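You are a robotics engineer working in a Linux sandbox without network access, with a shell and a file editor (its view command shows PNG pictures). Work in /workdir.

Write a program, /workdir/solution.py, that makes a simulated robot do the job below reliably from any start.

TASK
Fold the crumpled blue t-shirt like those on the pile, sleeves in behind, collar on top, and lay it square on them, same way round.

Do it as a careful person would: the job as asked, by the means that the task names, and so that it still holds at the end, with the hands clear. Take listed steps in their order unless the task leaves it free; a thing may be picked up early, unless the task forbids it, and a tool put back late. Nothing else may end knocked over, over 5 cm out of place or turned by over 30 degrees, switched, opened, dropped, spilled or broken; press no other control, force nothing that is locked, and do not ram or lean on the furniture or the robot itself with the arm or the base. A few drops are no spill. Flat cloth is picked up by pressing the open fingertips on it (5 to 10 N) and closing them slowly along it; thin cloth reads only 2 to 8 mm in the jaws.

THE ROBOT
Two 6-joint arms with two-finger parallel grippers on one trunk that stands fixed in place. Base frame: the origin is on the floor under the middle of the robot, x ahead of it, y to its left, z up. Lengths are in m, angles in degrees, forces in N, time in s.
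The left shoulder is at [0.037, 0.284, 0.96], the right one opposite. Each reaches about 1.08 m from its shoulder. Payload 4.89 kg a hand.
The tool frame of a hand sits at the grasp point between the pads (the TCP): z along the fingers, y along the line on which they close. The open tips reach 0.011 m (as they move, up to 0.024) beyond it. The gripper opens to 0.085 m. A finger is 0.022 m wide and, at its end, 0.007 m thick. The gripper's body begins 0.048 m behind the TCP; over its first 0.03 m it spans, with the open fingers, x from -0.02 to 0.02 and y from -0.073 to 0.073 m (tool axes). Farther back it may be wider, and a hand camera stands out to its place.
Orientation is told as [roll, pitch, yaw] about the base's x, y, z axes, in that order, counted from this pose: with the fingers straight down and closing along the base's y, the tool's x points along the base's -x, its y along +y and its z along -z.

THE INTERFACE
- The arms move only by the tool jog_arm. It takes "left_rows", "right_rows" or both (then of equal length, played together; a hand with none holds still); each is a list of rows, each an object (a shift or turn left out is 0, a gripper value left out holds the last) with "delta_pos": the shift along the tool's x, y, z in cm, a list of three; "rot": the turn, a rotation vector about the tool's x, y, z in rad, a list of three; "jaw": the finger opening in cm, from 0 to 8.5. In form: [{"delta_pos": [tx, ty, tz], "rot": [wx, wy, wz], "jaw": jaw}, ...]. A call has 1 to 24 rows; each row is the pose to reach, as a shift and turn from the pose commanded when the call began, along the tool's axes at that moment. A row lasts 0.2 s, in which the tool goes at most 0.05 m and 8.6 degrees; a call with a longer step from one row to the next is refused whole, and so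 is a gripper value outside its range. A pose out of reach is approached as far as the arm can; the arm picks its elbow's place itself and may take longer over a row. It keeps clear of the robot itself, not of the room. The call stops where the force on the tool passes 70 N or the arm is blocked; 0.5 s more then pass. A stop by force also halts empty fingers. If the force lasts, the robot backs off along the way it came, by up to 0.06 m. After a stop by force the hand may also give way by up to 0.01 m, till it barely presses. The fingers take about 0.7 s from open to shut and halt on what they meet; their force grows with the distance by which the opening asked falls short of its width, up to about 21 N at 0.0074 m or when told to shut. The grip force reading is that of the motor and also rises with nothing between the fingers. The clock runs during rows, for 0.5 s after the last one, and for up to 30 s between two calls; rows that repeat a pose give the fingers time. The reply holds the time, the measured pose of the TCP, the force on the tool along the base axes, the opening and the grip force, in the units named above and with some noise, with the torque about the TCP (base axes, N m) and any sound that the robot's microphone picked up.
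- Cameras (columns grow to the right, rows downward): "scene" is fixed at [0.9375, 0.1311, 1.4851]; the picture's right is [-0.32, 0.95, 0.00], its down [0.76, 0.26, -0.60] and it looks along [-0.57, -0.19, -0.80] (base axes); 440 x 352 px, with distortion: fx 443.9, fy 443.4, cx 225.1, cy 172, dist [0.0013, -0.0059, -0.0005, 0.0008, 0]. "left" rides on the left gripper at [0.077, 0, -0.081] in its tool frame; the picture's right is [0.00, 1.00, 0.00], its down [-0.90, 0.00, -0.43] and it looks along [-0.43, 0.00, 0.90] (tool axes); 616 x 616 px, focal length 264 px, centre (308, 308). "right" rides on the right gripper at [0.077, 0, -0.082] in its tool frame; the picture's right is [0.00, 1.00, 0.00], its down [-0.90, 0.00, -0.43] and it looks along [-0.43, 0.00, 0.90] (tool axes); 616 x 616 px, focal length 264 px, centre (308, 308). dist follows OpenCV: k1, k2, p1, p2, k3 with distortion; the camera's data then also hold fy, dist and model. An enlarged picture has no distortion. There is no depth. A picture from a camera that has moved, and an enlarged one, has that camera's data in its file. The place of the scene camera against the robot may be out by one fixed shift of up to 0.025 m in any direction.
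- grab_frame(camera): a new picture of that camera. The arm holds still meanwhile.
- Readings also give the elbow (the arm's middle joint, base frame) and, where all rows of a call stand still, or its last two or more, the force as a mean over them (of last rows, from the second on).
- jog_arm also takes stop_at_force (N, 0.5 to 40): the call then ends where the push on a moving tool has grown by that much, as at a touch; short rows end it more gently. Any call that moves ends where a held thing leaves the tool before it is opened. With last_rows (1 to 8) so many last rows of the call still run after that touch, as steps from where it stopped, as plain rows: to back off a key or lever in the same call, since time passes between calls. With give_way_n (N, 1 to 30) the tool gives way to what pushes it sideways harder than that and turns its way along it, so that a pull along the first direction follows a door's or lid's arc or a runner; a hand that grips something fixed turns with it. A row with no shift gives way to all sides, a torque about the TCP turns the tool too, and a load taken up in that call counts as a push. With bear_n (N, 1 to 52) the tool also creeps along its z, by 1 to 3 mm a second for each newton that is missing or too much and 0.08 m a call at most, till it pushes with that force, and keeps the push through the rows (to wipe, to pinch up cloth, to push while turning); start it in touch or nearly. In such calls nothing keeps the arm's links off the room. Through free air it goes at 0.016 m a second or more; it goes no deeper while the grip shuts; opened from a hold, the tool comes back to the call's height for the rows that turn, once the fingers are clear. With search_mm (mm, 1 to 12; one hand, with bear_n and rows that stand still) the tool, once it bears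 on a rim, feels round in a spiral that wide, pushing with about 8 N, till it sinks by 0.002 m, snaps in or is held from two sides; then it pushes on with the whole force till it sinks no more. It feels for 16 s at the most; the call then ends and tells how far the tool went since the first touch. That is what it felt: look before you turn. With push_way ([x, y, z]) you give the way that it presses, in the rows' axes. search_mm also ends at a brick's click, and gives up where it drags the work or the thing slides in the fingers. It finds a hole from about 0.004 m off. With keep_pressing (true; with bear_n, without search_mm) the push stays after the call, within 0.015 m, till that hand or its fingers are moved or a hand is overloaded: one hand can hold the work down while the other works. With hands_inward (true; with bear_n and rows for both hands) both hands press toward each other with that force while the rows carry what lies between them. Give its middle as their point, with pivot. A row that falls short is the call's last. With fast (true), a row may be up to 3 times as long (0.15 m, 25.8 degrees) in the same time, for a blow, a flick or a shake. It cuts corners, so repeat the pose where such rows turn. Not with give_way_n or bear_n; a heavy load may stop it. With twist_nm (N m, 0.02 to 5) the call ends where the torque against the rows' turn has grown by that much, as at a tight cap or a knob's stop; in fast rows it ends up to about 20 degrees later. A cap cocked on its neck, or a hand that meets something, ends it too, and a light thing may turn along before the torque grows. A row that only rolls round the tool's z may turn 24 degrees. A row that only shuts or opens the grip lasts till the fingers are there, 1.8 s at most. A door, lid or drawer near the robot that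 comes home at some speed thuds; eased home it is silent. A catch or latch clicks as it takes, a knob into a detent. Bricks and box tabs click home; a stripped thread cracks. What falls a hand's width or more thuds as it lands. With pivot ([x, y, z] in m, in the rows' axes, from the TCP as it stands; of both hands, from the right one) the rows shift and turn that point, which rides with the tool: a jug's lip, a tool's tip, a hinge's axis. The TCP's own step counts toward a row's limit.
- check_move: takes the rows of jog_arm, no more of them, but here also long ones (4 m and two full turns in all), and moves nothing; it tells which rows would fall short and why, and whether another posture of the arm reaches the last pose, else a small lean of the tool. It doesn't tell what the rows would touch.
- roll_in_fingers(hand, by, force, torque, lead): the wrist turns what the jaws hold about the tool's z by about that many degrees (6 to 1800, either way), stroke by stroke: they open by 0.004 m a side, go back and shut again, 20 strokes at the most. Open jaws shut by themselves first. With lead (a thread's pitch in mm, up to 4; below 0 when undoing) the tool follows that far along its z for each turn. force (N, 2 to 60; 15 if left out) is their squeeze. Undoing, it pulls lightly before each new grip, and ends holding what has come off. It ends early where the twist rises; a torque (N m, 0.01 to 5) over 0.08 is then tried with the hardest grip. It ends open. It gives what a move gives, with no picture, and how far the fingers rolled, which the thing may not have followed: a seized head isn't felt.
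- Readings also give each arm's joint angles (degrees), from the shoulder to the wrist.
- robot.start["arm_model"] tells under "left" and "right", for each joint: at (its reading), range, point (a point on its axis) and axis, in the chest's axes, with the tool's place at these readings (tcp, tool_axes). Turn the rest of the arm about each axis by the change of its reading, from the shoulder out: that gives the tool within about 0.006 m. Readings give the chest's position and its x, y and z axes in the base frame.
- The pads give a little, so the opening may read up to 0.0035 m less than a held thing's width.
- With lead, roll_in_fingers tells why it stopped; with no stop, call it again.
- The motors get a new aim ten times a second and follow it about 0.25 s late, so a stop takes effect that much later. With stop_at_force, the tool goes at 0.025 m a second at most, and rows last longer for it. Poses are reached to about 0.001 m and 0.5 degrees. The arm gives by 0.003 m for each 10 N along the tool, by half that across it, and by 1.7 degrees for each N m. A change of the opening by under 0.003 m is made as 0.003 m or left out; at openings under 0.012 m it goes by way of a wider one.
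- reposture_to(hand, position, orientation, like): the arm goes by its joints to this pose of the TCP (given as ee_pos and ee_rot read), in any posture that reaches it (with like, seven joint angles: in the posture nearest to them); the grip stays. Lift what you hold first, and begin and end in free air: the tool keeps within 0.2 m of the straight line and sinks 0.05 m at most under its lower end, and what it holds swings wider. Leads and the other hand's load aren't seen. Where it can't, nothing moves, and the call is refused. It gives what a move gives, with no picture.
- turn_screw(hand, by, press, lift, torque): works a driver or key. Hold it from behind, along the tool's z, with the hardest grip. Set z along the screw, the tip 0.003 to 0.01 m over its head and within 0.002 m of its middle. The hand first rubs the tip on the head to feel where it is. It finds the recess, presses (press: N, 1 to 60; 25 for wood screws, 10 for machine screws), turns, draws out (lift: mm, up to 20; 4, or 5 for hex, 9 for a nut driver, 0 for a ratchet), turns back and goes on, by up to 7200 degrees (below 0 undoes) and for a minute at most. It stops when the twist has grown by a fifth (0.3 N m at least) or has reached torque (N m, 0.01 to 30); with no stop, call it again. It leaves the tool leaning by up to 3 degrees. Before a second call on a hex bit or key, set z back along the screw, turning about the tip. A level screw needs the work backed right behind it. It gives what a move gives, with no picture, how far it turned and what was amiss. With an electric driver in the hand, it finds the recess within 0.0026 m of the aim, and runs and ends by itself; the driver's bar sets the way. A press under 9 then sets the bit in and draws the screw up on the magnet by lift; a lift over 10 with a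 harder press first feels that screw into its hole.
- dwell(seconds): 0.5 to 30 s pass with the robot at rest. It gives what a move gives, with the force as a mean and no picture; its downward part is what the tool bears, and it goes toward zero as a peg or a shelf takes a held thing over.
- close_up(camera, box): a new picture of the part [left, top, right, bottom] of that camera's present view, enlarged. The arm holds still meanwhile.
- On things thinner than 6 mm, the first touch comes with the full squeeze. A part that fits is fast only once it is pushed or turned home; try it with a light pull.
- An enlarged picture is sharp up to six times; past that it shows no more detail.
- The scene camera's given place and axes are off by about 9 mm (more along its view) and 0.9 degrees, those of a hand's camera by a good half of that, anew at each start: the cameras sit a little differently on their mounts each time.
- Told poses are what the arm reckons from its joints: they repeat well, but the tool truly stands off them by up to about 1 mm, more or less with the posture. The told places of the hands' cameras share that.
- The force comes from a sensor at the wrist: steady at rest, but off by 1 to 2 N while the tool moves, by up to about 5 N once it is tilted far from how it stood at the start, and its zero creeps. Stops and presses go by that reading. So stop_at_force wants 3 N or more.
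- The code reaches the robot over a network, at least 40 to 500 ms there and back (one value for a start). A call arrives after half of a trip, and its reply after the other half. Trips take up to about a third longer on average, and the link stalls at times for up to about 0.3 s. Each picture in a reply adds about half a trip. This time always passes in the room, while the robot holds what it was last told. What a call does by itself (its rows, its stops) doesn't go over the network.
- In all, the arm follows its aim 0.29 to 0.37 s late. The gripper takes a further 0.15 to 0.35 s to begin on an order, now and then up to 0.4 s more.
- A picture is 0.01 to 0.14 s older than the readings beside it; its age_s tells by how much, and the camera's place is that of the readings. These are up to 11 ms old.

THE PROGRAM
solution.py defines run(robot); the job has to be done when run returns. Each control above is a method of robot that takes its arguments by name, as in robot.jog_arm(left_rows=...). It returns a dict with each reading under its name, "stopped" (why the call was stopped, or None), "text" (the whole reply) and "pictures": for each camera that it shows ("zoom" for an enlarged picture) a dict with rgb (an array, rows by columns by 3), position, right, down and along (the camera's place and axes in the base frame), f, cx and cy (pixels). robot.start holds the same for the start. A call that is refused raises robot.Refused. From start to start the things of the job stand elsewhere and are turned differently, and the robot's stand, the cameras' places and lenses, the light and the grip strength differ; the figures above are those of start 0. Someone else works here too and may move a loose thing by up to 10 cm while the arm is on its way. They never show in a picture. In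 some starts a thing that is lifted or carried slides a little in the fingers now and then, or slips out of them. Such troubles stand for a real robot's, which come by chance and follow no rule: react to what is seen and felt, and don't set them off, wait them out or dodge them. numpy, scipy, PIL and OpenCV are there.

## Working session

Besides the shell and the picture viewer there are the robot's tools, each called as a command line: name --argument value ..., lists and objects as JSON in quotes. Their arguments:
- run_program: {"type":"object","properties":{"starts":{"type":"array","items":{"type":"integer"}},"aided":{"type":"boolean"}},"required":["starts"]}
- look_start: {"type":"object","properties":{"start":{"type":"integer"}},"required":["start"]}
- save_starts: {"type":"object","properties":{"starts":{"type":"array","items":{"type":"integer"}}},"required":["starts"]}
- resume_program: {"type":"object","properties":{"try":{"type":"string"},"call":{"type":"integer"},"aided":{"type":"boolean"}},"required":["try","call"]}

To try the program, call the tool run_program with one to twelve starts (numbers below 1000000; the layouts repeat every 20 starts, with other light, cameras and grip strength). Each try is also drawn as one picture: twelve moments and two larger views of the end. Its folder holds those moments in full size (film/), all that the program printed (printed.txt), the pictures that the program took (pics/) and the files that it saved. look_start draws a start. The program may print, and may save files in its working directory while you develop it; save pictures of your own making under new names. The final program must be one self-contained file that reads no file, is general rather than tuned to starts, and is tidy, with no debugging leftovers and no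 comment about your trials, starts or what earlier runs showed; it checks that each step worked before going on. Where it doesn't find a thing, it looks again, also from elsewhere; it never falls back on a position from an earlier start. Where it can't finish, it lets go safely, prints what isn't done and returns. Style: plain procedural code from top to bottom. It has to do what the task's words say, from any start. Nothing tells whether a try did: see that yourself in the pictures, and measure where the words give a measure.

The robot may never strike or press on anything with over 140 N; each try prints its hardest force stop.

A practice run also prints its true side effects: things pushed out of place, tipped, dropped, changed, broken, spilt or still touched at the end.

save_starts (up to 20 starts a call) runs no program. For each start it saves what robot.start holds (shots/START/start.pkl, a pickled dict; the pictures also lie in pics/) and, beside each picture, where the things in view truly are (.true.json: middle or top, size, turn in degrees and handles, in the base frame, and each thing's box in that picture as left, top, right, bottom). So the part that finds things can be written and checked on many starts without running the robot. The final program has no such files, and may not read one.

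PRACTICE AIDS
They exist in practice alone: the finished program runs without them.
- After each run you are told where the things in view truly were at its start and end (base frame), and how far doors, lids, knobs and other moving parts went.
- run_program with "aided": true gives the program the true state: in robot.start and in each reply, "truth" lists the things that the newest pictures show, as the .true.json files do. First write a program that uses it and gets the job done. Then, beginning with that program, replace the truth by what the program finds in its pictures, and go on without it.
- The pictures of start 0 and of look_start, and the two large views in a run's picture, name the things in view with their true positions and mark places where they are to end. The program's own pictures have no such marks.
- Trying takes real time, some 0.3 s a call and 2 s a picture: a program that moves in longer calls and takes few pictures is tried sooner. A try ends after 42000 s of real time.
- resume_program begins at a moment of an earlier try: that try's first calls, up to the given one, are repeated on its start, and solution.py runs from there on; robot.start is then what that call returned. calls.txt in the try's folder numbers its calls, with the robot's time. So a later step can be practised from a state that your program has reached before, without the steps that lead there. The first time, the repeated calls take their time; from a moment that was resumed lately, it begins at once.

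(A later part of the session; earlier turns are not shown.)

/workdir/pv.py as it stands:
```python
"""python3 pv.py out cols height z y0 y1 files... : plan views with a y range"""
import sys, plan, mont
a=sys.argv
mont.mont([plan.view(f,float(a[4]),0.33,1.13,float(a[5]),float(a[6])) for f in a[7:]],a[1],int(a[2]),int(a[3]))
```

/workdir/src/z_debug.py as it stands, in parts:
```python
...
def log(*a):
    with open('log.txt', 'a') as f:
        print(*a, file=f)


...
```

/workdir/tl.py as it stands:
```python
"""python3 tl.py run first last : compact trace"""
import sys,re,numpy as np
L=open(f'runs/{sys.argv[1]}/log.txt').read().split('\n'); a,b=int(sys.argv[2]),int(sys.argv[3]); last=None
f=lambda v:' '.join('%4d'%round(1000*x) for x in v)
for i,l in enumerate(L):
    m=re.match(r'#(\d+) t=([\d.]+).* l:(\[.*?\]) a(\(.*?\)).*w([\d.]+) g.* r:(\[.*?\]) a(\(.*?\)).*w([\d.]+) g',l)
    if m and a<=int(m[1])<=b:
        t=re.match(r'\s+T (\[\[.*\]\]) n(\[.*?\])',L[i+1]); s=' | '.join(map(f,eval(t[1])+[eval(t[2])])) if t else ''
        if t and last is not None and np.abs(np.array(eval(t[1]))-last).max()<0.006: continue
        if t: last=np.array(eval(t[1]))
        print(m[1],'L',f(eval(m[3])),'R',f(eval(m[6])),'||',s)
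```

run_program --starts '[0,1,2,3,4,5,6,7,8,9,10,11]' --aided true

```text
start 0: the program ran to its end; ended at 83 s after 31 calls; force stops 0; side effects: clean tees was pushed out of place; work tee is still touched; picture: runs/011_start0/film.png
truly, at the start (base frame, m): blue work t-shirt middle [0.759, -0.069, 0.779], its own corners (two of the hem, then the upper outer ends) [[0.64, -0.013, 0.742], [0.715, -0.046, 0.742], [0.74, -0.135, 0.741], [0.692, 0.059, 0.741]], the middle of its top edge [0.879, -0.091, 0.742], 14% lying open
truly, at the end (base frame, m): blue work t-shirt middle [0.565, 0.022, 0.768], its own corners (two of the hem, then the upper outer ends) [[0.369, -0.031, 0.78], [0.333, -0.168, 0.773], [0.555, 0.23, 0.741], [0.747, -0.13, 0.751]], the middle of its top edge [0.822, 0.165, 0.742], 50% lying open
truly, parts that move: crane pump handle turns from 0 (shut) to 40 (open) degrees: -0 at the start, -0 to -0 on the way, -0 at the end
ERR Failed('the cloth slipped out of the fingers')

start 1: the program ran to its end; ended at 43 s after 18 calls; force stops 0; side effects: clean tees was pushed out of place; picture: runs/011_start1/film.png
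truly, at the start (base frame, m): blue work t-shirt middle [0.759, -0.07, 0.779], its own corners (two of the hem, then the upper outer ends) [[0.64, -0.013, 0.742], [0.715, -0.046, 0.742], [0.74, -0.136, 0.741], [0.692, 0.059, 0.741]], the middle of its top edge [0.879, -0.091, 0.742], 14% lying open
truly, at the end (base frame, m): blue work t-shirt middle [0.54, 0.21, 0.779], its own corners (two of the hem, then the upper outer ends) [[0.451, 0.277, 0.779], [0.548, 0.104, 0.742], [0.673, 0.208, 0.741], [0.479, 0.298, 0.807]], the middle of its top edge [0.567, 0.276, 0.752], 17% lying open
ERR Failed('the cloth slipped out of the fingers')

start 2: the program ran to its end; ended at 241 s after 93 calls; force stops 0; side effects: none; picture: runs/011_start2/film.png
truly, at the start (base frame, m): blue work t-shirt middle [0.759, -0.069, 0.779], its own corners (two of the hem, then the upper outer ends) [[0.64, -0.013, 0.742], [0.715, -0.046, 0.742], [0.74, -0.135, 0.741], [0.692, 0.059, 0.741]], the middle of its top edge [0.879, -0.091, 0.742], 14% lying open
truly, at the end (base frame, m): blue work t-shirt middle [0.607, 0.614, 0.794], its own corners (two of the hem, then the upper outer ends) [[0.541, 0.561, 0.764], [0.67, 0.639, 0.786], [0.689, 0.622, 0.78], [0.691, 0.6, 0.795]], the middle of its top edge [0.774, 0.567, 0.781], 21% lying open
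truly, parts that move: crane pump handle turns from 0 (shut) to 40 (open) degrees: -0 at the start, -0 to -0 on the way, -0 at the end
ERR Failed('the shirt lies askew')

start 3: the program ran to its end; ended at 222 s after 89 calls; force stops 0; side effects: none; picture: runs/011_start3/film.png
truly, at the start (base frame, m): blue work t-shirt middle [0.759, -0.07, 0.779], its own corners (two of the hem, then the upper outer ends) [[0.64, -0.013, 0.742], [0.715, -0.046, 0.742], [0.74, -0.136, 0.741], [0.692, 0.059, 0.741]], the middle of its top edge [0.879, -0.091, 0.742], 14% lying open
truly, at the end (base frame, m): blue work t-shirt middle [0.597, 0.589, 0.789], its own corners (two of the hem, then the upper outer ends) [[0.469, 0.575, 0.741], [0.541, 0.713, 0.783], [0.685, 0.606, 0.78], [0.681, 0.551, 0.796]], the middle of its top edge [0.783, 0.551, 0.784], 24% lying open
truly, parts that move: crane pump handle turns from 0 (shut) to 40 (open) degrees: -0 at the start, -0 to -0 on the way, -0 at the end
ERR Failed('the shirt lies askew')

start 4: the program ran to its end; ended at 111 s after 47 calls; force stops 0; side effects: clean tees was pushed out of place; work tee is still touched; picture: runs/011_start4/film.png
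truly, at the start (base frame, m): blue work t-shirt middle [0.759, -0.069, 0.779], its own corners (two of the hem, then the upper outer ends) [[0.64, -0.013, 0.742], [0.715, -0.046, 0.742], [0.74, -0.135, 0.741], [0.692, 0.059, 0.741]], the middle of its top edge [0.879, -0.091, 0.742], 14% lying open; folded work t-shirt middle [0.697, 0.54, 0.769], turned -93.0 degrees; folded work t-shirt middle [0.689, 0.538, 0.749], turned -95.0 degrees
truly, at the end (base frame, m): blue work t-shirt middle [0.692, 0.02, 0.747], its own corners (two of the hem, then the upper outer ends) [[0.413, 0.07, 0.741], [0.362, -0.173, 0.748], [0.858, -0.006, 0.75], [0.817, 0.274, 0.749]], the middle of its top edge [0.986, 0.014, 0.742], 65% lying open; folded work t-shirt middle [0.589, 0.403, 0.769], turned -85.0 degrees; folded work t-shirt middle [0.591, 0.404, 0.749], turned -87.0 degrees
truly, parts that move: crane pump handle turns from 0 (shut) to 40 (open) degrees: -0 at the start, -0 to -0 on the way, -0 at the end
ERR Failed('the fingers caught no cloth')

start 5: the program ran to its end; ended at 127 s after 55 calls; force stops 0; side effects: clean tees was pushed out of place; work tee is still touched; picture: runs/011_start5/film.png
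truly, at the start (base frame, m): blue work t-shirt middle [0.759, -0.07, 0.779], its own corners (two of the hem, then the upper outer ends) [[0.64, -0.013, 0.742], [0.715, -0.046, 0.742], [0.74, -0.136, 0.741], [0.692, 0.059, 0.741]], the middle of its top edge [0.879, -0.091, 0.742], 14% lying open
truly, at the end (base frame, m): blue work t-shirt middle [0.675, 0.014, 0.751], its own corners (two of the hem, then the upper outer ends) [[0.612, -0.115, 0.744], [0.379, -0.128, 0.697], [0.863, -0.008, 0.748], [0.78, 0.306, 0.78]], the middle of its top edge [0.955, 0.055, 0.742], 52% lying open; folded work t-shirt middle [0.606, 0.415, 0.769], turned -85.0 degrees; folded work t-shirt middle [0.605, 0.416, 0.749], turned -86.0 degrees
truly, parts that move: crane pump handle turns from 0 (shut) to 40 (open) degrees: -0 at the start, -0 to -0 on the way, -0 at the end
ERR Failed('the fingers caught no cloth')

start 6: the program ran to its end; ended at 124 s after 48 calls; force stops 0; side effects: clean tees was pushed out of place; work tee is still touched; picture: runs/011_start6/film.png
truly, at the start (base frame, m): blue work t-shirt middle [0.759, -0.069, 0.779], its own corners (two of the hem, then the upper outer ends) [[0.64, -0.013, 0.742], [0.715, -0.046, 0.742], [0.74, -0.135, 0.741], [0.692, 0.059, 0.741]], the middle of its top edge [0.879, -0.091, 0.742], 14% lying open
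truly, at the end (base frame, m): blue work t-shirt middle [0.57, -0.014, 0.738], its own corners (two of the hem, then the upper outer ends) [[0.387, -0.017, 0.557], [0.249, -0.174, 0.732], [0.744, -0.039, 0.758], [0.674, 0.275, 0.791]], the middle of its top edge [0.862, 0.015, 0.742], 54% lying open; folded work t-shirt middle [0.589, 0.415, 0.769], turned -85.0 degrees; folded work t-shirt middle [0.591, 0.417, 0.749], turned -87.0 degrees; red fuel rail middle [0.75, 0.121, 0.457], turned -90.0 degrees
truly, parts that move: crane pump handle turns from 0 (shut) to 40 (open) degrees: -0 at the start, -0 to -0 on the way, -0 at the end
ERR Failed('the fingers caught no cloth')

start 7: the program ran to its end; ended at 127 s after 53 calls; force stops 0; side effects: clean tees was pushed out of place; work tee is still touched; picture: runs/011_start7/film.png
truly, at the start (base frame, m): blue work t-shirt middle [0.759, -0.069, 0.779], its own corners (two of the hem, then the upper outer ends) [[0.64, -0.013, 0.742], [0.715, -0.046, 0.742], [0.74, -0.135, 0.741], [0.692, 0.059, 0.741]], the middle of its top edge [0.879, -0.091, 0.742], 14% lying open
truly, at the end (base frame, m): blue work t-shirt middle [0.575, 0.012, 0.752], its own corners (two of the hem, then the upper outer ends) [[0.647, -0.142, 0.75], [0.307, -0.165, 0.71], [0.744, 0.008, 0.752], [0.682, 0.313, 0.799]], the middle of its top edge [0.83, 0.051, 0.759], 46% lying open; folded work t-shirt middle [0.609, 0.415, 0.769], turned -85.0 degrees; folded work t-shirt middle [0.607, 0.415, 0.749], turned -87.0 degrees
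truly, parts that move: crane pump handle turns from 0 (shut) to 40 (open) degrees: -0 at the start, -0 to -0 on the way, -0 at the end
ERR Failed('the fingers caught no cloth')

start 8: the program ran to its end; ended at 113 s after 49 calls; force stops 0; side effects: clean tees was pushed out of place; work tee is still touched; picture: runs/011_start8/film.png
truly, at the start (base frame, m): blue work t-shirt middle [0.759, -0.07, 0.779], its own corners (two of the hem, then the upper outer ends) [[0.64, -0.013, 0.742], [0.715, -0.046, 0.742], [0.74, -0.136, 0.741], [0.692, 0.059, 0.741]], the middle of its top edge [0.879, -0.091, 0.742], 14% lying open
truly, at the end (base frame, m): blue work t-shirt middle [0.664, -0.002, 0.751], its own corners (two of the hem, then the upper outer ends) [[0.471, -0.09, 0.741], [0.35, -0.158, 0.713], [0.853, -0.02, 0.752], [0.781, 0.324, 0.762]], the middle of its top edge [0.94, 0.019, 0.742], 52% lying open; folded work t-shirt middle [0.59, 0.405, 0.769], turned -85.0 degrees; folded work t-shirt middle [0.592, 0.406, 0.749], turned -87.0 degrees
ERR Failed('the fingers caught no cloth')

start 9: the program ran to its end; ended at 197 s after 72 calls; force stops 0; side effects: clean tees was pushed out of place; work tee is still touched; picture: runs/011_start9/film.png
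truly, at the start (base frame, m): blue work t-shirt middle [0.759, -0.07, 0.779], its own corners (two of the hem, then the upper outer ends) [[0.64, -0.013, 0.742], [0.715, -0.046, 0.742], [0.74, -0.136, 0.741], [0.692, 0.059, 0.741]], the middle of its top edge [0.879, -0.091, 0.742], 14% lying open
truly, at the end (base frame, m): blue work t-shirt middle [0.556, 0.283, 0.774], its own corners (two of the hem, then the upper outer ends) [[0.762, 0.39, 0.781], [0.636, 0.125, 0.744], [0.705, 0.148, 0.768], [0.504, 0.571, 0.742]], the middle of its top edge [0.684, 0.289, 0.786], 41% lying open; folded work t-shirt middle [0.589, 0.413, 0.769], turned -86.0 degrees
ERR Failed('the cloth slipped out of the fingers')

start 10: the program ran to its end; ended at 122 s after 48 calls; force stops 0; side effects: clean tees was pushed out of place; work tee is still touched; picture: runs/011_start10/film.png
truly, at the start (base frame, m): blue work t-shirt middle [0.759, -0.069, 0.779], its own corners (two of the hem, then the upper outer ends) [[0.64, -0.013, 0.742], [0.715, -0.046, 0.742], [0.74, -0.135, 0.741], [0.692, 0.059, 0.741]], the middle of its top edge [0.879, -0.091, 0.742], 14% lying open
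truly, at the end (base frame, m): blue work t-shirt middle [0.604, 0.105, 0.749], its own corners (two of the hem, then the upper outer ends) [[0.4, 0.231, 0.745], [0.282, -0.009, 0.734], [0.748, 0.065, 0.755], [0.804, 0.317, 0.748]], the middle of its top edge [0.875, 0.047, 0.742], 54% lying open; folded work t-shirt middle [0.589, 0.406, 0.769], turned -85.0 degrees; folded work t-shirt middle [0.591, 0.406, 0.749], turned -87.0 degrees
truly, parts that move: crane pump handle turns from 0 (shut) to 40 (open) degrees: -0 at the start, -0 to -0 on the way, -0 at the end
ERR Failed('the cloth slipped out of the fingers')

start 11: the program ran to its end; ended at 114 s after 49 calls; force stops 0; side effects: clean tees was pushed out of place; work tee is still touched; picture: runs/011_start11/film.png
truly, at the start (base frame, m): blue work t-shirt middle [0.759, -0.069, 0.779], its own corners (two of the hem, then the upper outer ends) [[0.64, -0.013, 0.742], [0.715, -0.046, 0.742], [0.74, -0.135, 0.741], [0.692, 0.059, 0.741]], the middle of its top edge [0.879, -0.091, 0.742], 14% lying open
truly, at the end (base frame, m): blue work t-shirt middle [0.588, 0.011, 0.743], its own corners (two of the hem, then the upper outer ends) [[0.388, -0.034, 0.641], [0.279, -0.156, 0.727], [0.78, -0.036, 0.763], [0.708, 0.298, 0.795]], the middle of its top edge [0.871, 0.026, 0.742], 59% lying open; folded work t-shirt middle [0.589, 0.411, 0.769], turned -85.0 degrees; folded work t-shirt middle [0.591, 0.412, 0.749], turned -87.0 degrees
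truly, parts that move: crane pump handle turns from 0 (shut) to 40 (open) degrees: -0 at the start, -0 to -0 on the way, -0 at the end
ERR Failed('the fingers caught no cloth')
```

```bash
cd /workdir; f=""; for s in 2 3 4 5 6 7 8 9 10 11; do p=$(python3 - <<E
import re,glob
L=open('runs/011_start$s/log.txt').read().split('\n')
k=[i for i,l in enumerate(L) if l.startswith('== front')][0]
print('%03d'%int(L[k-1].split()[-1]))
E
); f="$f runs/011_start$s/pics/${p}_left.png"; done; echo $f; ls runs/011_start2/pics runs/011_start4/pics | grep png | tr '\n' ' '; for s in 4 5 6 7 8 10 11; do echo s$s; grep '==' runs/011_start$s/log.txt | grep -v picture | tail -5 | cut -c4-110 | tr '\n' ';'; echo; done
```

```text
runs/011_start2/pics/044_left.png runs/011_start3/pics/044_left.png runs/011_start4/pics/043_left.png runs/011_start5/pics/051_left.png runs/011_start6/pics/044_left.png runs/011_start7/pics/049_left.png runs/011_start8/pics/045_left.png runs/011_start9/pics/045_left.png runs/011_start10/pics/043_left.png runs/011_start11/pics/045_left.png
000_left.png 000_right.png 000_scene.png 006_left.png 015_left.png 017_left.png 027_right.png 044_left.png 061_left.png 081_scene.png 088_left.png 097_scene.png 099_scene.png 106_left.png 107_zoom.png 114_left.png 122_left.png 000_left.png 000_right.png 000_scene.png 004_left.png 013_left.png 015_left.png 024_right.png 040_left.png 056_left.png s4
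span 0.618 l2:0.171 r1:0.042;front [0.757 0.037] -4.0 {'width': (0.158), 'height': (0.119), 'skew': (0.017)};sides {'left': (0.198), 'right': (-0.17400000000000002)};pinch left [0.689 0.24 ] ((-90.0), (0.0)) z -0.0006;held ('left', 0.0);
s5
span 0.596 l2:0.146 r1:0.085;front [0.69  0.015] 11.5 {'width': (0.168), 'height': (0.124), 'skew': (0.011)};sides {'left': 0.2, 'right': (-0.11300000000000002)};pinch left [0.57  0.195] ((-80.0), (0.0)) z -0.0007;held ('left', 0.0);
s6
span 0.609 l2:0.139 r1:0.058;front [ 0.607 -0.02 ] 8.0 {'width': (0.159), 'height': (0.125), 'skew': (0.018)};sides {'left': 0.2, 'right': (-0.118)};pinch left [0.498 0.167] ((-80.0), (0.0)) z 0.0016;held ('left', 0.0);
s7
span 0.53 l0:0.136 r1:0.070;front [0.558 0.018] 13.0 {'width': (0.145), 'height': (0.119), 'skew': (0.018)};sides {'left': 0.2, 'right': (-0.11100000000000002)};pinch left [0.433 0.195] ((-80.0), (0.0)) z -0.0006;held ('left', 0.0);
s8
span 0.605 l2:0.142 r1:0.081;front [0.692 0.008] 5.5 {'width': (0.168), 'height': (0.122), 'skew': (0.01)};sides {'left': 0.2, 'right': (-0.123)};pinch left [0.591 0.2  ] ((-90.0), (0.0)) z -0.0011;held ('left', 0.0);
s10
span 0.609 l2:0.174 r1:0.079;front [0.663 0.033] 0.0 {'width': (0.172), 'height': (0.119), 'skew': (0.006)};sides {'left': 0.2, 'right': (-0.156)};pinch left [0.581 0.233] ((-90.0), (0.0)) z 0.0013;held ('left', 0.0022);
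s11
span 0.608 l2:0.132 r1:0.054;front [0.625 0.028] 7.5 {'width': (0.169), 'height': (0.119), 'skew': (0.006)};sides {'left': 0.2, 'right': (-0.152)};pinch left [0.518 0.215] ((-80.0), (0.0)) z -0.0006;held ('left', 0.0);
```

```bash
cd /workdir && cat > pk.py <<'E'
"""python3 pk.py run mark nth starts... : the picture taken last before the nth such mark"""
import sys,glob
def pick(run,mark,nth,s):
    d=f'runs/{run}_start{s}'
    pics=[p for p in sorted(glob.glob(d+'/pics/*.png')) if '/000_' not in p and 'zoom' not in p]
    k=0;hits=[]
    for l in open(d+'/log.txt'):
        if l.startswith('== picture'): k+=1
        elif l.startswith('== '+mark): hits.append(k-1)
    try: return pics[hits[nth]]
    except IndexError: return ''
if __name__=='__main__':
    print(' '.join(pick(sys.argv[1],sys.argv[2],int(sys.argv[3]),s) for s in sys.argv[4:]))
E
python3 pv.py v/a.jpg 5 370 0.746 -0.24 0.5 $(python3 pk.py 011 front 0 2 3 4 5 6 7 8 9 10 11); python3 pv.py v/b.jpg 6 330 0.746 -0.24 0.45 $(python3 pk.py 011 shoulder 0 0 2 3 4 5 6 7 8 9 10 11)
```

```text
(no output)
```

View /workdir/v/a.jpg

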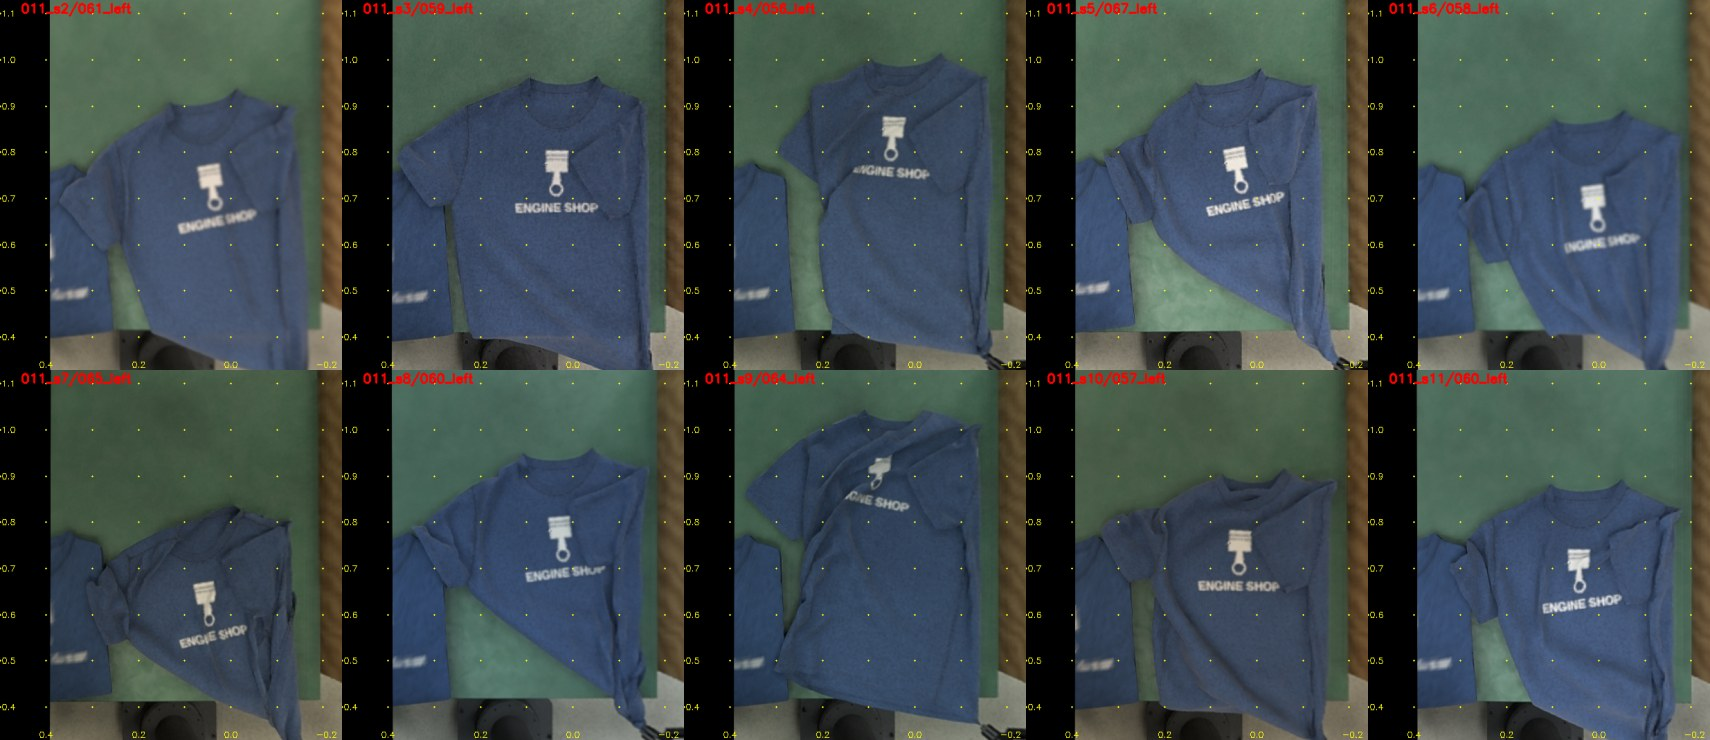

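View /workdir/runs/011_start2/film.png

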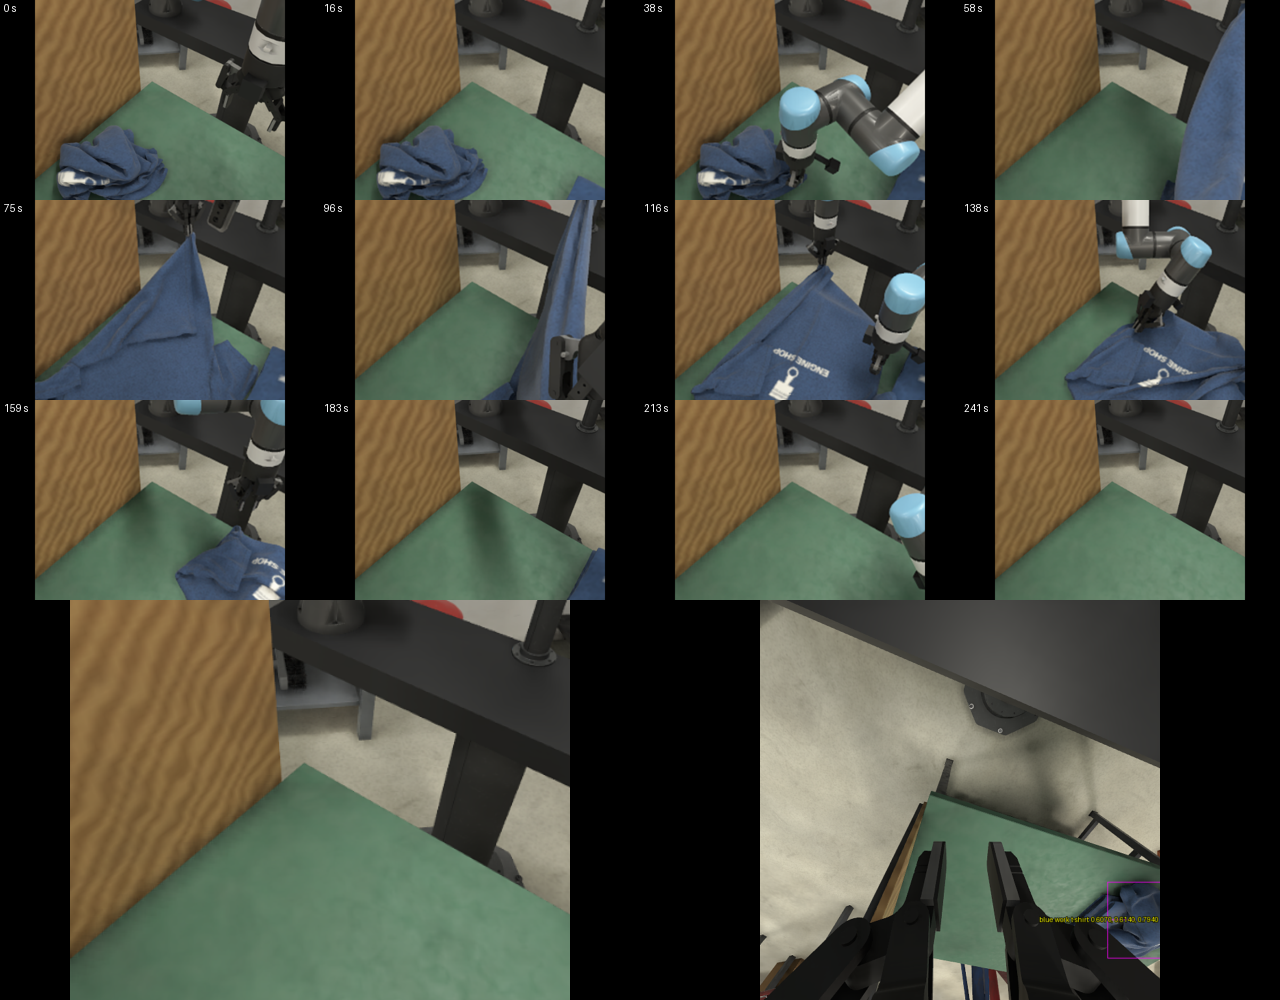

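```bash
cd /workdir && python3 pv.py v/a.jpg 4 420 0.787 -0.05 0.8 $(python3 pk.py 011 front 1 2 3 9) runs/011_start2/pics/114_left.png $(python3 pk.py 011 front 2 2 3) $(python3 pk.py 011 front 3 3); for s in 2 3 9; do echo s$s; grep '==' runs/011_start$s/log.txt | grep -v picture | sed -n '/front/,$p' | cut -c4-110 | tr '\n' ';'; echo; done; python3 tl.py 011_start3 38 80
```

```text
s2
front [0.653 0.021] 11.5 {'width': (0.167), 'height': (0.123), 'skew': (0.005)};sides {'left': 0.2, 'right': (-0.135)};pinch left [0.533 0.2  ] ((-80.0), (0.0)) z 0.0023;held ('left', 0.0029);pinch right [0.54 0.  ] ((-30.0), (30.0)) z 0.0028;held ('right', 0.0029);span 0.375 l3:0.266 r2:0.213;front [0.502 0.307] -4.0 {'width': (0.16), 'height': (0.105), 'skew': (0.001)};pinch left [0.696 0.429] ((170.0), (0.0)) z 0.0439;pinch right [0.448 0.447] ((90.0), (20.0)) z 0.0417;held ('left', 0.0031) ('right', 0.006);front [0.479 0.4  ] 3.0 {'width': (0.18), 'height': (0.124), 'skew': (0.006)};push 1 0.174 -3.8 [275. -40.] 0.015;push 0 0.116 -2.5 [ 1. 10.] 0.018;front [0.584 0.572] 0.5 {'width': (0.178), 'height': (0.125), 'skew': (0.009)};push 1 0.015 -0.8 [270. -40.] 0.032;push 0 0.024 -1.3 [-0. 40.] 0.024;front [0.648 0.639] 52.0 {'width': (0.085), 'height': (0.028), 'skew': (0.032)};
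s3
front [0.68  0.031] 0.0 {'width': (0.176), 'height': (0.124), 'skew': (0.006)};sides {'left': 0.2, 'right': (-0.166)};pinch left [0.598 0.231] ((-90.0), (0.0)) z 0.0023;held ('left', 0.002);pinch right [0.54 0.  ] ((-30.0), (30.0)) z 0.0032;held ('right', 0.0023);span 0.406 l3:0.271 r2:0.232;front [0.497 0.311] -3.0 {'width': (0.166), 'height': (0.117), 'skew': (-0.001)};pinch left [0.689 0.437] ((170.0), (0.0)) z 0.0436;pinch right [0.44 0.45] ((90.0), (20.0)) z 0.0417;held ('left', 0.0031) ('right', 0.002);front [0.475 0.407] -0.5 {'width': (0.164), 'height': (0.123), 'skew': (0.016)};push 1 0.15 -1.4 [275. -40.] 0.015;push 0 0.118 -1.1 [4. 0.] 0.027;front [0.51  0.622] -95.5 {'width': (0.117), 'height': (0.065), 'skew': (-0.01)};
s9
front [0.84  0.056] -11.5 {'width': (0.135), 'height': (0.096), 'skew': (0.034)};sides {'left': (0.189), 'right': (-0.188)};pinch left [0.797 0.257] ((-100.0), (0.0)) z 0.0019;held ('left', 0.0035);pinch right [0.575 0.   ] ((-40.0), (30.0)) z 0.0019;held ('right', 0.0032);span 0.408 l3:0.130 r2:0.277;front [0.502 0.3  ] 21.5 {'width': (0.141), 'height': (0.109), 'skew': (-0.007)};pinch left [0.625 0.495] ((-180.0), (10.0)) z 0.0376;pinch right [0.459 0.429] ((100.0), (20.0)) z 0.0437; pinch({'left': (spot(frame, stations['left'], FOLD), frame[1] + 90 * (v // 4 % 3 == 1), -150),;
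38 L  874  470 1331 R  287  295 1285 ||  368  336  846 |  305  303 1249 |  821  471 1176 |  879  452  792 |  938  488 1164
39 L  875  470 1330 R  288  296 1284 ||  380  285  844 |  306  303 1249 |  827  458 1173 |  883  398  793 |  951  458 1160
40 L  896 -111  782 R  281 -166  781 ||  413  170  641 |  288 -173  747 |  819   -5  751 |  798  365  756 |  960   35  742
41 L  896 -110  782 R  281 -165  782 ||  408  171  639 |  285 -171  747 |  808   -8  751 |  798  362  758 |  956   29  742
47 L  600  229  767 R  281 -166  782 ||  407  175  643 |  284 -171  746 |  805  -10  751 |  791  354  760 |  953   26  742
48 L  599  230  826 R  281 -166  782 ||  408  181  649 |  284 -170  746 |  802  -10  751 |  791  353  759 |  950   28  742
49 L  541  365  826 R  222  -30  781 ||  409  262  650 |  219  -36  747 |  728   94  751 |  763  309  766 |  861  108  742
50 L  541  364  826 R  222  -30  781 ||  412  271  650 |  296    2  554 |  726   95  751 |  763  309  766 |  861  108  742
51 L  541  364  826 R  227  -25  881 ||  413  271  650 |  359   14  531 |  726   95  751 |  763  309  766 |  861  108  742
52 L  541  364  826 R  530    5  777 ||  413  271  650 |  352   12  533 |  725   95  751 |  763  309  766 |  861  108  742
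54 L  541  364  826 R  530    7  770 ||  412  271  650 |  347    4  542 |  725   95  751 |  763  309  766 |  860  108  742
56 L  612  519 1169 R  639  204 1168 ||  577  552  848 |  653  150  812 |  690  298  960 |  601  568  901 |  681  309  795
57 L  612  519 1169 R  646  114 1168 ||  588  525  845 |  615   93  810 |  712  201  963 |  590  551  901 |  666  269  810
58 L  799  561 1180 R  834  162 1180 ||  773  562  856 |  805  137  826 |  916  220  986 |  782  602  913 |  860  299  835
59 L  798  560 1180 R  833  162 1180 ||  778  563  855 |  811  137  825 |  917  220  987 |  778  591  912 |  862  299  835
61 L  416  527  811 R  450  130  812 ||  688  560  780 |  662  144  742 |  632  190  778 |  636  569  741 |  750  283  772
72 L  668  502 1300 R  422  479 1300 ||  387  511  963 |  473  547  794 |  592  504  806 |  601  567 1099 |  741  498 1143
73 L  669  502 1299 R  423  480 1300 ||  388  487  962 |  450  561  795 |  597  445  806 |  601  540 1091 |  745  473 1145
75 L  686  303 1060 R  438  281 1060 ||  371  390  766 |  442  554  793 |  594  449  780 |  619  347  853 |  736  257  896
77 L  663  554  819 R  416  522  816 ||  378  409  741 |  436  563  787 |  594  450  780 |  607  395  797 |  736  421  788
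```

View /workdir/v/a.jpg

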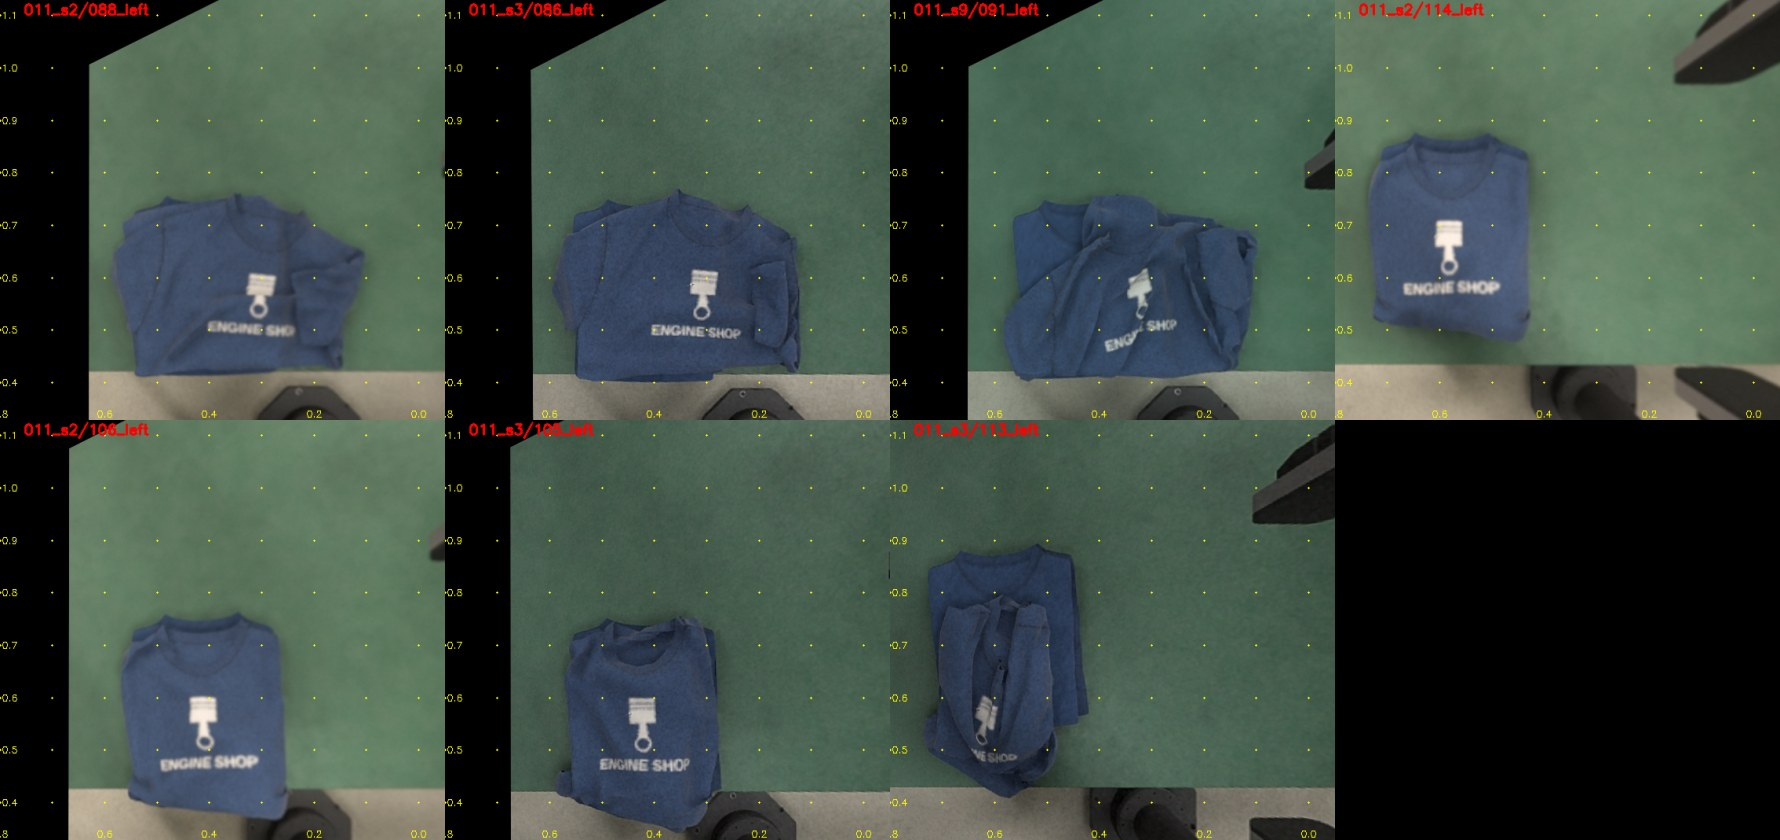

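```bash
cd /workdir && cat > t8.py <<'E'
import sys,re,numpy as np
def rows(run):
    L=open(f'runs/{run}/log.txt').read().split('\n'); out=[]
    for i,l in enumerate(L):
        m=re.match(r'#(\d+) t=([\d.]+).* l:(\[.*?\]) a(\(.*?\)).*w([\d.]+) g([\d.]+) r:(\[.*?\]) a(\(.*?\)).*w([\d.]+) g([\d.]+)',l)
        if m:
            t=re.match(r'\s+T (\[\[.*\]\]) n(\[.*?\])',L[i+1])
            out.append(dict(n=int(m[1]),t=float(m[2]),L=np.array(eval(m[3])),R=np.array(eval(m[7])),wl=float(m[5]),wr=float(m[9]),gl=float(m[6]),gr=float(m[10]),al=m[4],ar=m[8],C=np.array(eval(t[1])+[eval(t[2])]) if t else None,i=i))
        elif l.startswith('==') and out: out[-1].setdefault('marks',[]).append(l[3:])
        elif 'left the tool' in l and out: out[-1]['slip']=l
    return out
f=lambda v:' '.join('%4d'%round(1000*x) for x in v)
if __name__=='__main__':
  for s in (2,3,4,5,6,7,8,9,10,11):
    R=rows(f'011_start{s}'); k=[i for i,r in enumerate(R) if any(m.startswith('span') for m in r.get('marks',[]))][1]
    print('s%d'%s,' | '.join(f(r['C'][0]-r['R']) for r in R[k:k+5] if r['wl']<10), ' hem pinch',f(R[k+1]['C'][1]-R[k+1]['R']))
  import glob
  for d in sorted(glob.glob('runs/0*')):
    try: R=rows(d[5:])
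    except Exception: continue
    for i,r in enumerate(R):
        if 'slip' in r: print(d[5:],r['t'],r['slip'][25:50],'w before',R[i-1]['wl'],R[i-1]['wr'],'g',R[i-1]['gl'],R[i-1]['gr'],'at',f(r['L']),'/',f(r['R']))
E
python3 t8.py
```

```text
s2   -4  -19 -357 |    0   18 -358 |  110  240 -208  hem pinch   11   28   -6
s3  114  -51 -426 |   81   41 -439 |   92  -11 -440 |  132  336 -140  hem pinch   18    8  -36
s4  101   47 -341 |  108   41 -337 |   61  236  -40  hem pinch   14    6  -39
s5  247   58 -120 |  225   35  -99 |  190   42 -110 |  175   29 -136 |  270   51  -37  hem pinch   40    5  -72
s6   72   47 -248 |   25   21 -251 |  105  132 -190  hem pinch    5   -5  -58
s7  368  141  -12 |  372   95   -4 |  372   96   -4 |  379   25  -32  hem pinch   32    5  -60
s8  299   49  -71 |  290   10  -53 |  166   21 -155 |  125   76  -39  hem pinch    8    1  -80
s9  132   71 -373 |  138   64 -379 |  136   61 -380 |   92  383  -15  hem pinch   68   25 -110
s10  208  -16 -365 |  179   29 -388 |  126  336  -30  hem pinch   61   36  -33
s11  103   23 -245 |   85   22 -227 |   90    4 -226 |  112  123 -115  hem pinch   25    8  -46
007_start1 35.3 row 6 (right hand): the h w before 3.6 1.3 g 6.5 31.0 at  800  320 1020 /  559  101 1100
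007_start11 19.5 row 6 (left hand): the he w before 2.0 85.3 g 2.5 0.2 at  698   33 1047 /  280 -200 1101
008_start3 69.0 row 6 (left hand): the he w before 1.2 3.1 g 3.4 29.5 at  847  258 1078 /  369   49 1104
008_start6 165.2 row 2 (left hand): the he w before 0.0 2.3 g 32.0 41.7 at  617  438  839 /  587   97  807
009_start3 14.8 row 1 (left hand): the he w before 0.0 85.0 g 20.1 0.1 at  689  571  822 /  280 -199 1101
010_start0 53.2 row 13 (left hand): the h w before 2.8 85.1 g 1.8 0.1 at  522  176 1547 /  299 -219 1119
011_start0 82.4 row 13 (left hand): the h w before 2.8 5.9 g 4.0 13.6 at  978  -90  851 /  326 -140  929
011_start1 43.0 row 13 (left hand): the h w before 4.0 85.3 g 5.6 0.1 at  518  180 1559 /  300 -220 1120
011_start10 121.6 row 5 (left hand): the he w before 2.2 1.4 g 2.1 20.5 at  539  356  824 /  241  -41  780
011_start9 197.2 row 2 (left hand): the he w before 0.0 2.9 g 18.6 8.0 at  629  494  832 /  461  422  838
```

```bash
cd /workdir && cat > t9.py <<'E'
from t8 import *
for s in range(12):
    R=rows(f'011_start{s}')
    for h in 'lr':
        seq=[];out=[]
        for r in R+[{'wl':99,'wr':99}]:
            if r['w'+h]<12: seq.append('%.1f/%.0f%s'%(r['w'+h],r['g'+h],'!' if 'slip' in r else ''))
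            elif seq: out.append(' '.join(seq[:4]+seq[4:][-1:])); seq=[]
        print(s,h,' | '.join(out))
E
python3 t9.py; grep -A3 'left the tool' runs/011_start1/log.txt | cut -c1-300; python3 tl.py 011_start1 12 20; python3 tl.py 011_start0 26 32;  python3 tl.py 011_start10 40 50
```

```text
0 l 3.1/5 2.8/4 2.5/3 2.5/4 0.8/0!
0 r 6.4/14 5.9/14 5.9/13 5.9/13 5.9/13!
1 l 4.0/7 4.0/6 0.0/24!
1 r 
2 l 3.6/12 3.1/11 3.6/12 3.6/11 3.1/10 | 3.1/41 3.1/41 3.1/40 3.1/40 3.1/41 | 2.9/41 2.9/41 2.9/41 2.9/41 3.1/40 | 3.1/41 3.1/41 3.1/40 3.1/41 3.1/41
2 r 3.1/41 3.1/41 3.1/41 3.1/41 3.1/41 | 6.0/5 2.9/40 2.9/40 2.9/40 2.9/40 | 6.5/24 6.0/23 6.0/24 6.0/23 5.2/41
3 l 3.1/7 2.7/6 2.7/6 2.7/6 3.1/7 | 2.7/30 2.7/29 2.7/30 2.7/30 2.7/30 | 2.0/30 2.0/30 2.0/30 2.0/30 2.3/30 | 5.1/4 3.1/30 3.1/30 3.1/30 3.1/30
3 r 2.0/29 1.6/30 1.6/30 1.6/30 1.6/29 | 5.1/5 2.3/30 2.3/30 2.3/30 2.3/30 | 2.3/30 2.0/30 2.0/30 2.0/29 2.0/30
4 l 3.5/27 3.5/27 3.5/27 3.5/27 3.2/26 | 2.6/26 2.6/27 2.6/27 2.6/27 2.6/26 | 0.0/21 0.0/22
4 r 3.5/9 3.5/9 3.2/9 3.2/9 3.2/8
5 l 2.9/7 2.9/6 2.4/6 2.4/6 2.9/6 | 4.5/6 3.5/5 3.5/5 3.5/5 4.0/5 | 0.0/22 0.0/22
5 r 5.1/27 5.1/27 4.8/28 4.8/26 4.8/26
6 l 3.6/9 3.6/9 3.6/9 3.6/9 3.6/9 | 3.6/6 3.6/6 3.6/6 3.6/6 3.6/6 | 0.0/34 0.0/34
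6 r 4.4/14 4.4/14 4.0/13 4.0/13 4.0/14
7 l 2.8/8 2.8/8 2.8/8 2.8/8 2.8/8 | 2.5/30 2.5/30 2.5/30 2.5/30 2.5/30 | 0.0/23 0.0/22
7 r 5.3/4 2.8/30 2.5/30 2.5/30 2.5/29
8 l 2.5/38 2.5/37 2.5/37 2.5/38 2.5/37 | 2.5/38 2.5/38 2.0/38 2.0/38 2.5/38 | 0.0/31 0.0/31
8 r 3.9/37 3.9/38 3.6/38 3.6/38 3.6/38
9 l 3.8/10 3.5/10 3.5/10 3.5/10 3.5/9 | 2.6/29 2.6/29 2.6/29 2.6/29 2.6/28 | 3.5/29 3.5/29 3.5/29 3.5/29 3.5/29 | 0.0/19 0.0/23!
9 r 1.6/29 1.6/28 1.6/29 1.6/29 1.3/29 | 3.2/28 3.2/29 3.2/28 3.2/29 2.9/29 | 2.9/8 2.6/9!
10 l 3.2/5 3.2/5 3.2/5 3.2/5 2.9/5 | 4.3/21 4.3/21 4.3/20 4.3/21 4.0/20 | 2.5/3 2.2/2 0.0/16!
10 r 2.2/21 2.2/21 1.4/21 1.4/21 1.4/20!
11 l 4.0/8 4.0/8 3.5/8 3.5/7 3.5/7 | 3.2/21 3.2/21 3.2/21 3.2/21 3.2/20 | 0.0/19 0.0/19
11 r 3.5/26 3.5/26 3.5/26 3.5/26 3.5/26
  !! stopped: stopped in row 13 (left hand): the held thing left the tool; the commanded pose is now the measured one
Traceback (most recent call last):
  File "solution.py", line 760, in run
    _run(robot)
12 L  680  164 1280 R  280 -201 1100 ||  640  -13  742 |  715  -46  742 |  740 -136  741 |  692   59  741 |  879  -91  742
17 L  700   51  809 R  280 -201 1100 ||  640  -13  742 |  715  -46  742 |  740 -136  741 |  696   64  779 |  878  -91  742
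18 L  518  180 1559 R  300 -220 1120 ||  451  277  779 |  548  104  742 |  673  208  741 |  479  298  807 |  567  276  752
26 L  970  263 1019 R  569   87  769 ||  604  228  793 |  644  117  742 |  576  246  741 |  967  259  985 |  787  266  768
28 L  940  380 1200 R  390  139 1180 ||  433  218 1015 |  403  102 1037 |  572  251  741 |  939  378 1167 |  812  362  819
29 L  939  379 1200 R  321  108 1177 ||  410  189 1035 |  349   78 1032 |  550  247  741 |  935  378 1173 |  819  329  817
30 L  949  470 1300 R  345  220 1281 ||  427  299 1134 |  370  192 1135 |  577  237  745 |  950  467 1274 |  850  417  909
31 L  978  -90  851 R  326 -140  929 ||  369  -31  780 |  327 -167  772 |  555  230  741 |  747 -130  751 |  822  165  742
40 L  875 -110  781 R  281 -165  780 ||  407  170  750 |  331 -130  745 |  800   13  753 |  804  322  749 |  918   20  742
42 L  679  162 1282 R  281 -165  780 ||  405  168  746 |  326 -127  742 |  796   -4  749 |  804  319  749 |  891   -1  742
47 L  580  232  824 R  281 -165  780 ||  415  168  753 |  325 -126  742 |  794   -2  748 |  804  319  749 |  892    1  742
48 L  539  356  824 R  241  -41  780 ||  400  231  745 |  282   -9  734 |  748   65  755 |  804  317  748 |  875   47  742
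```

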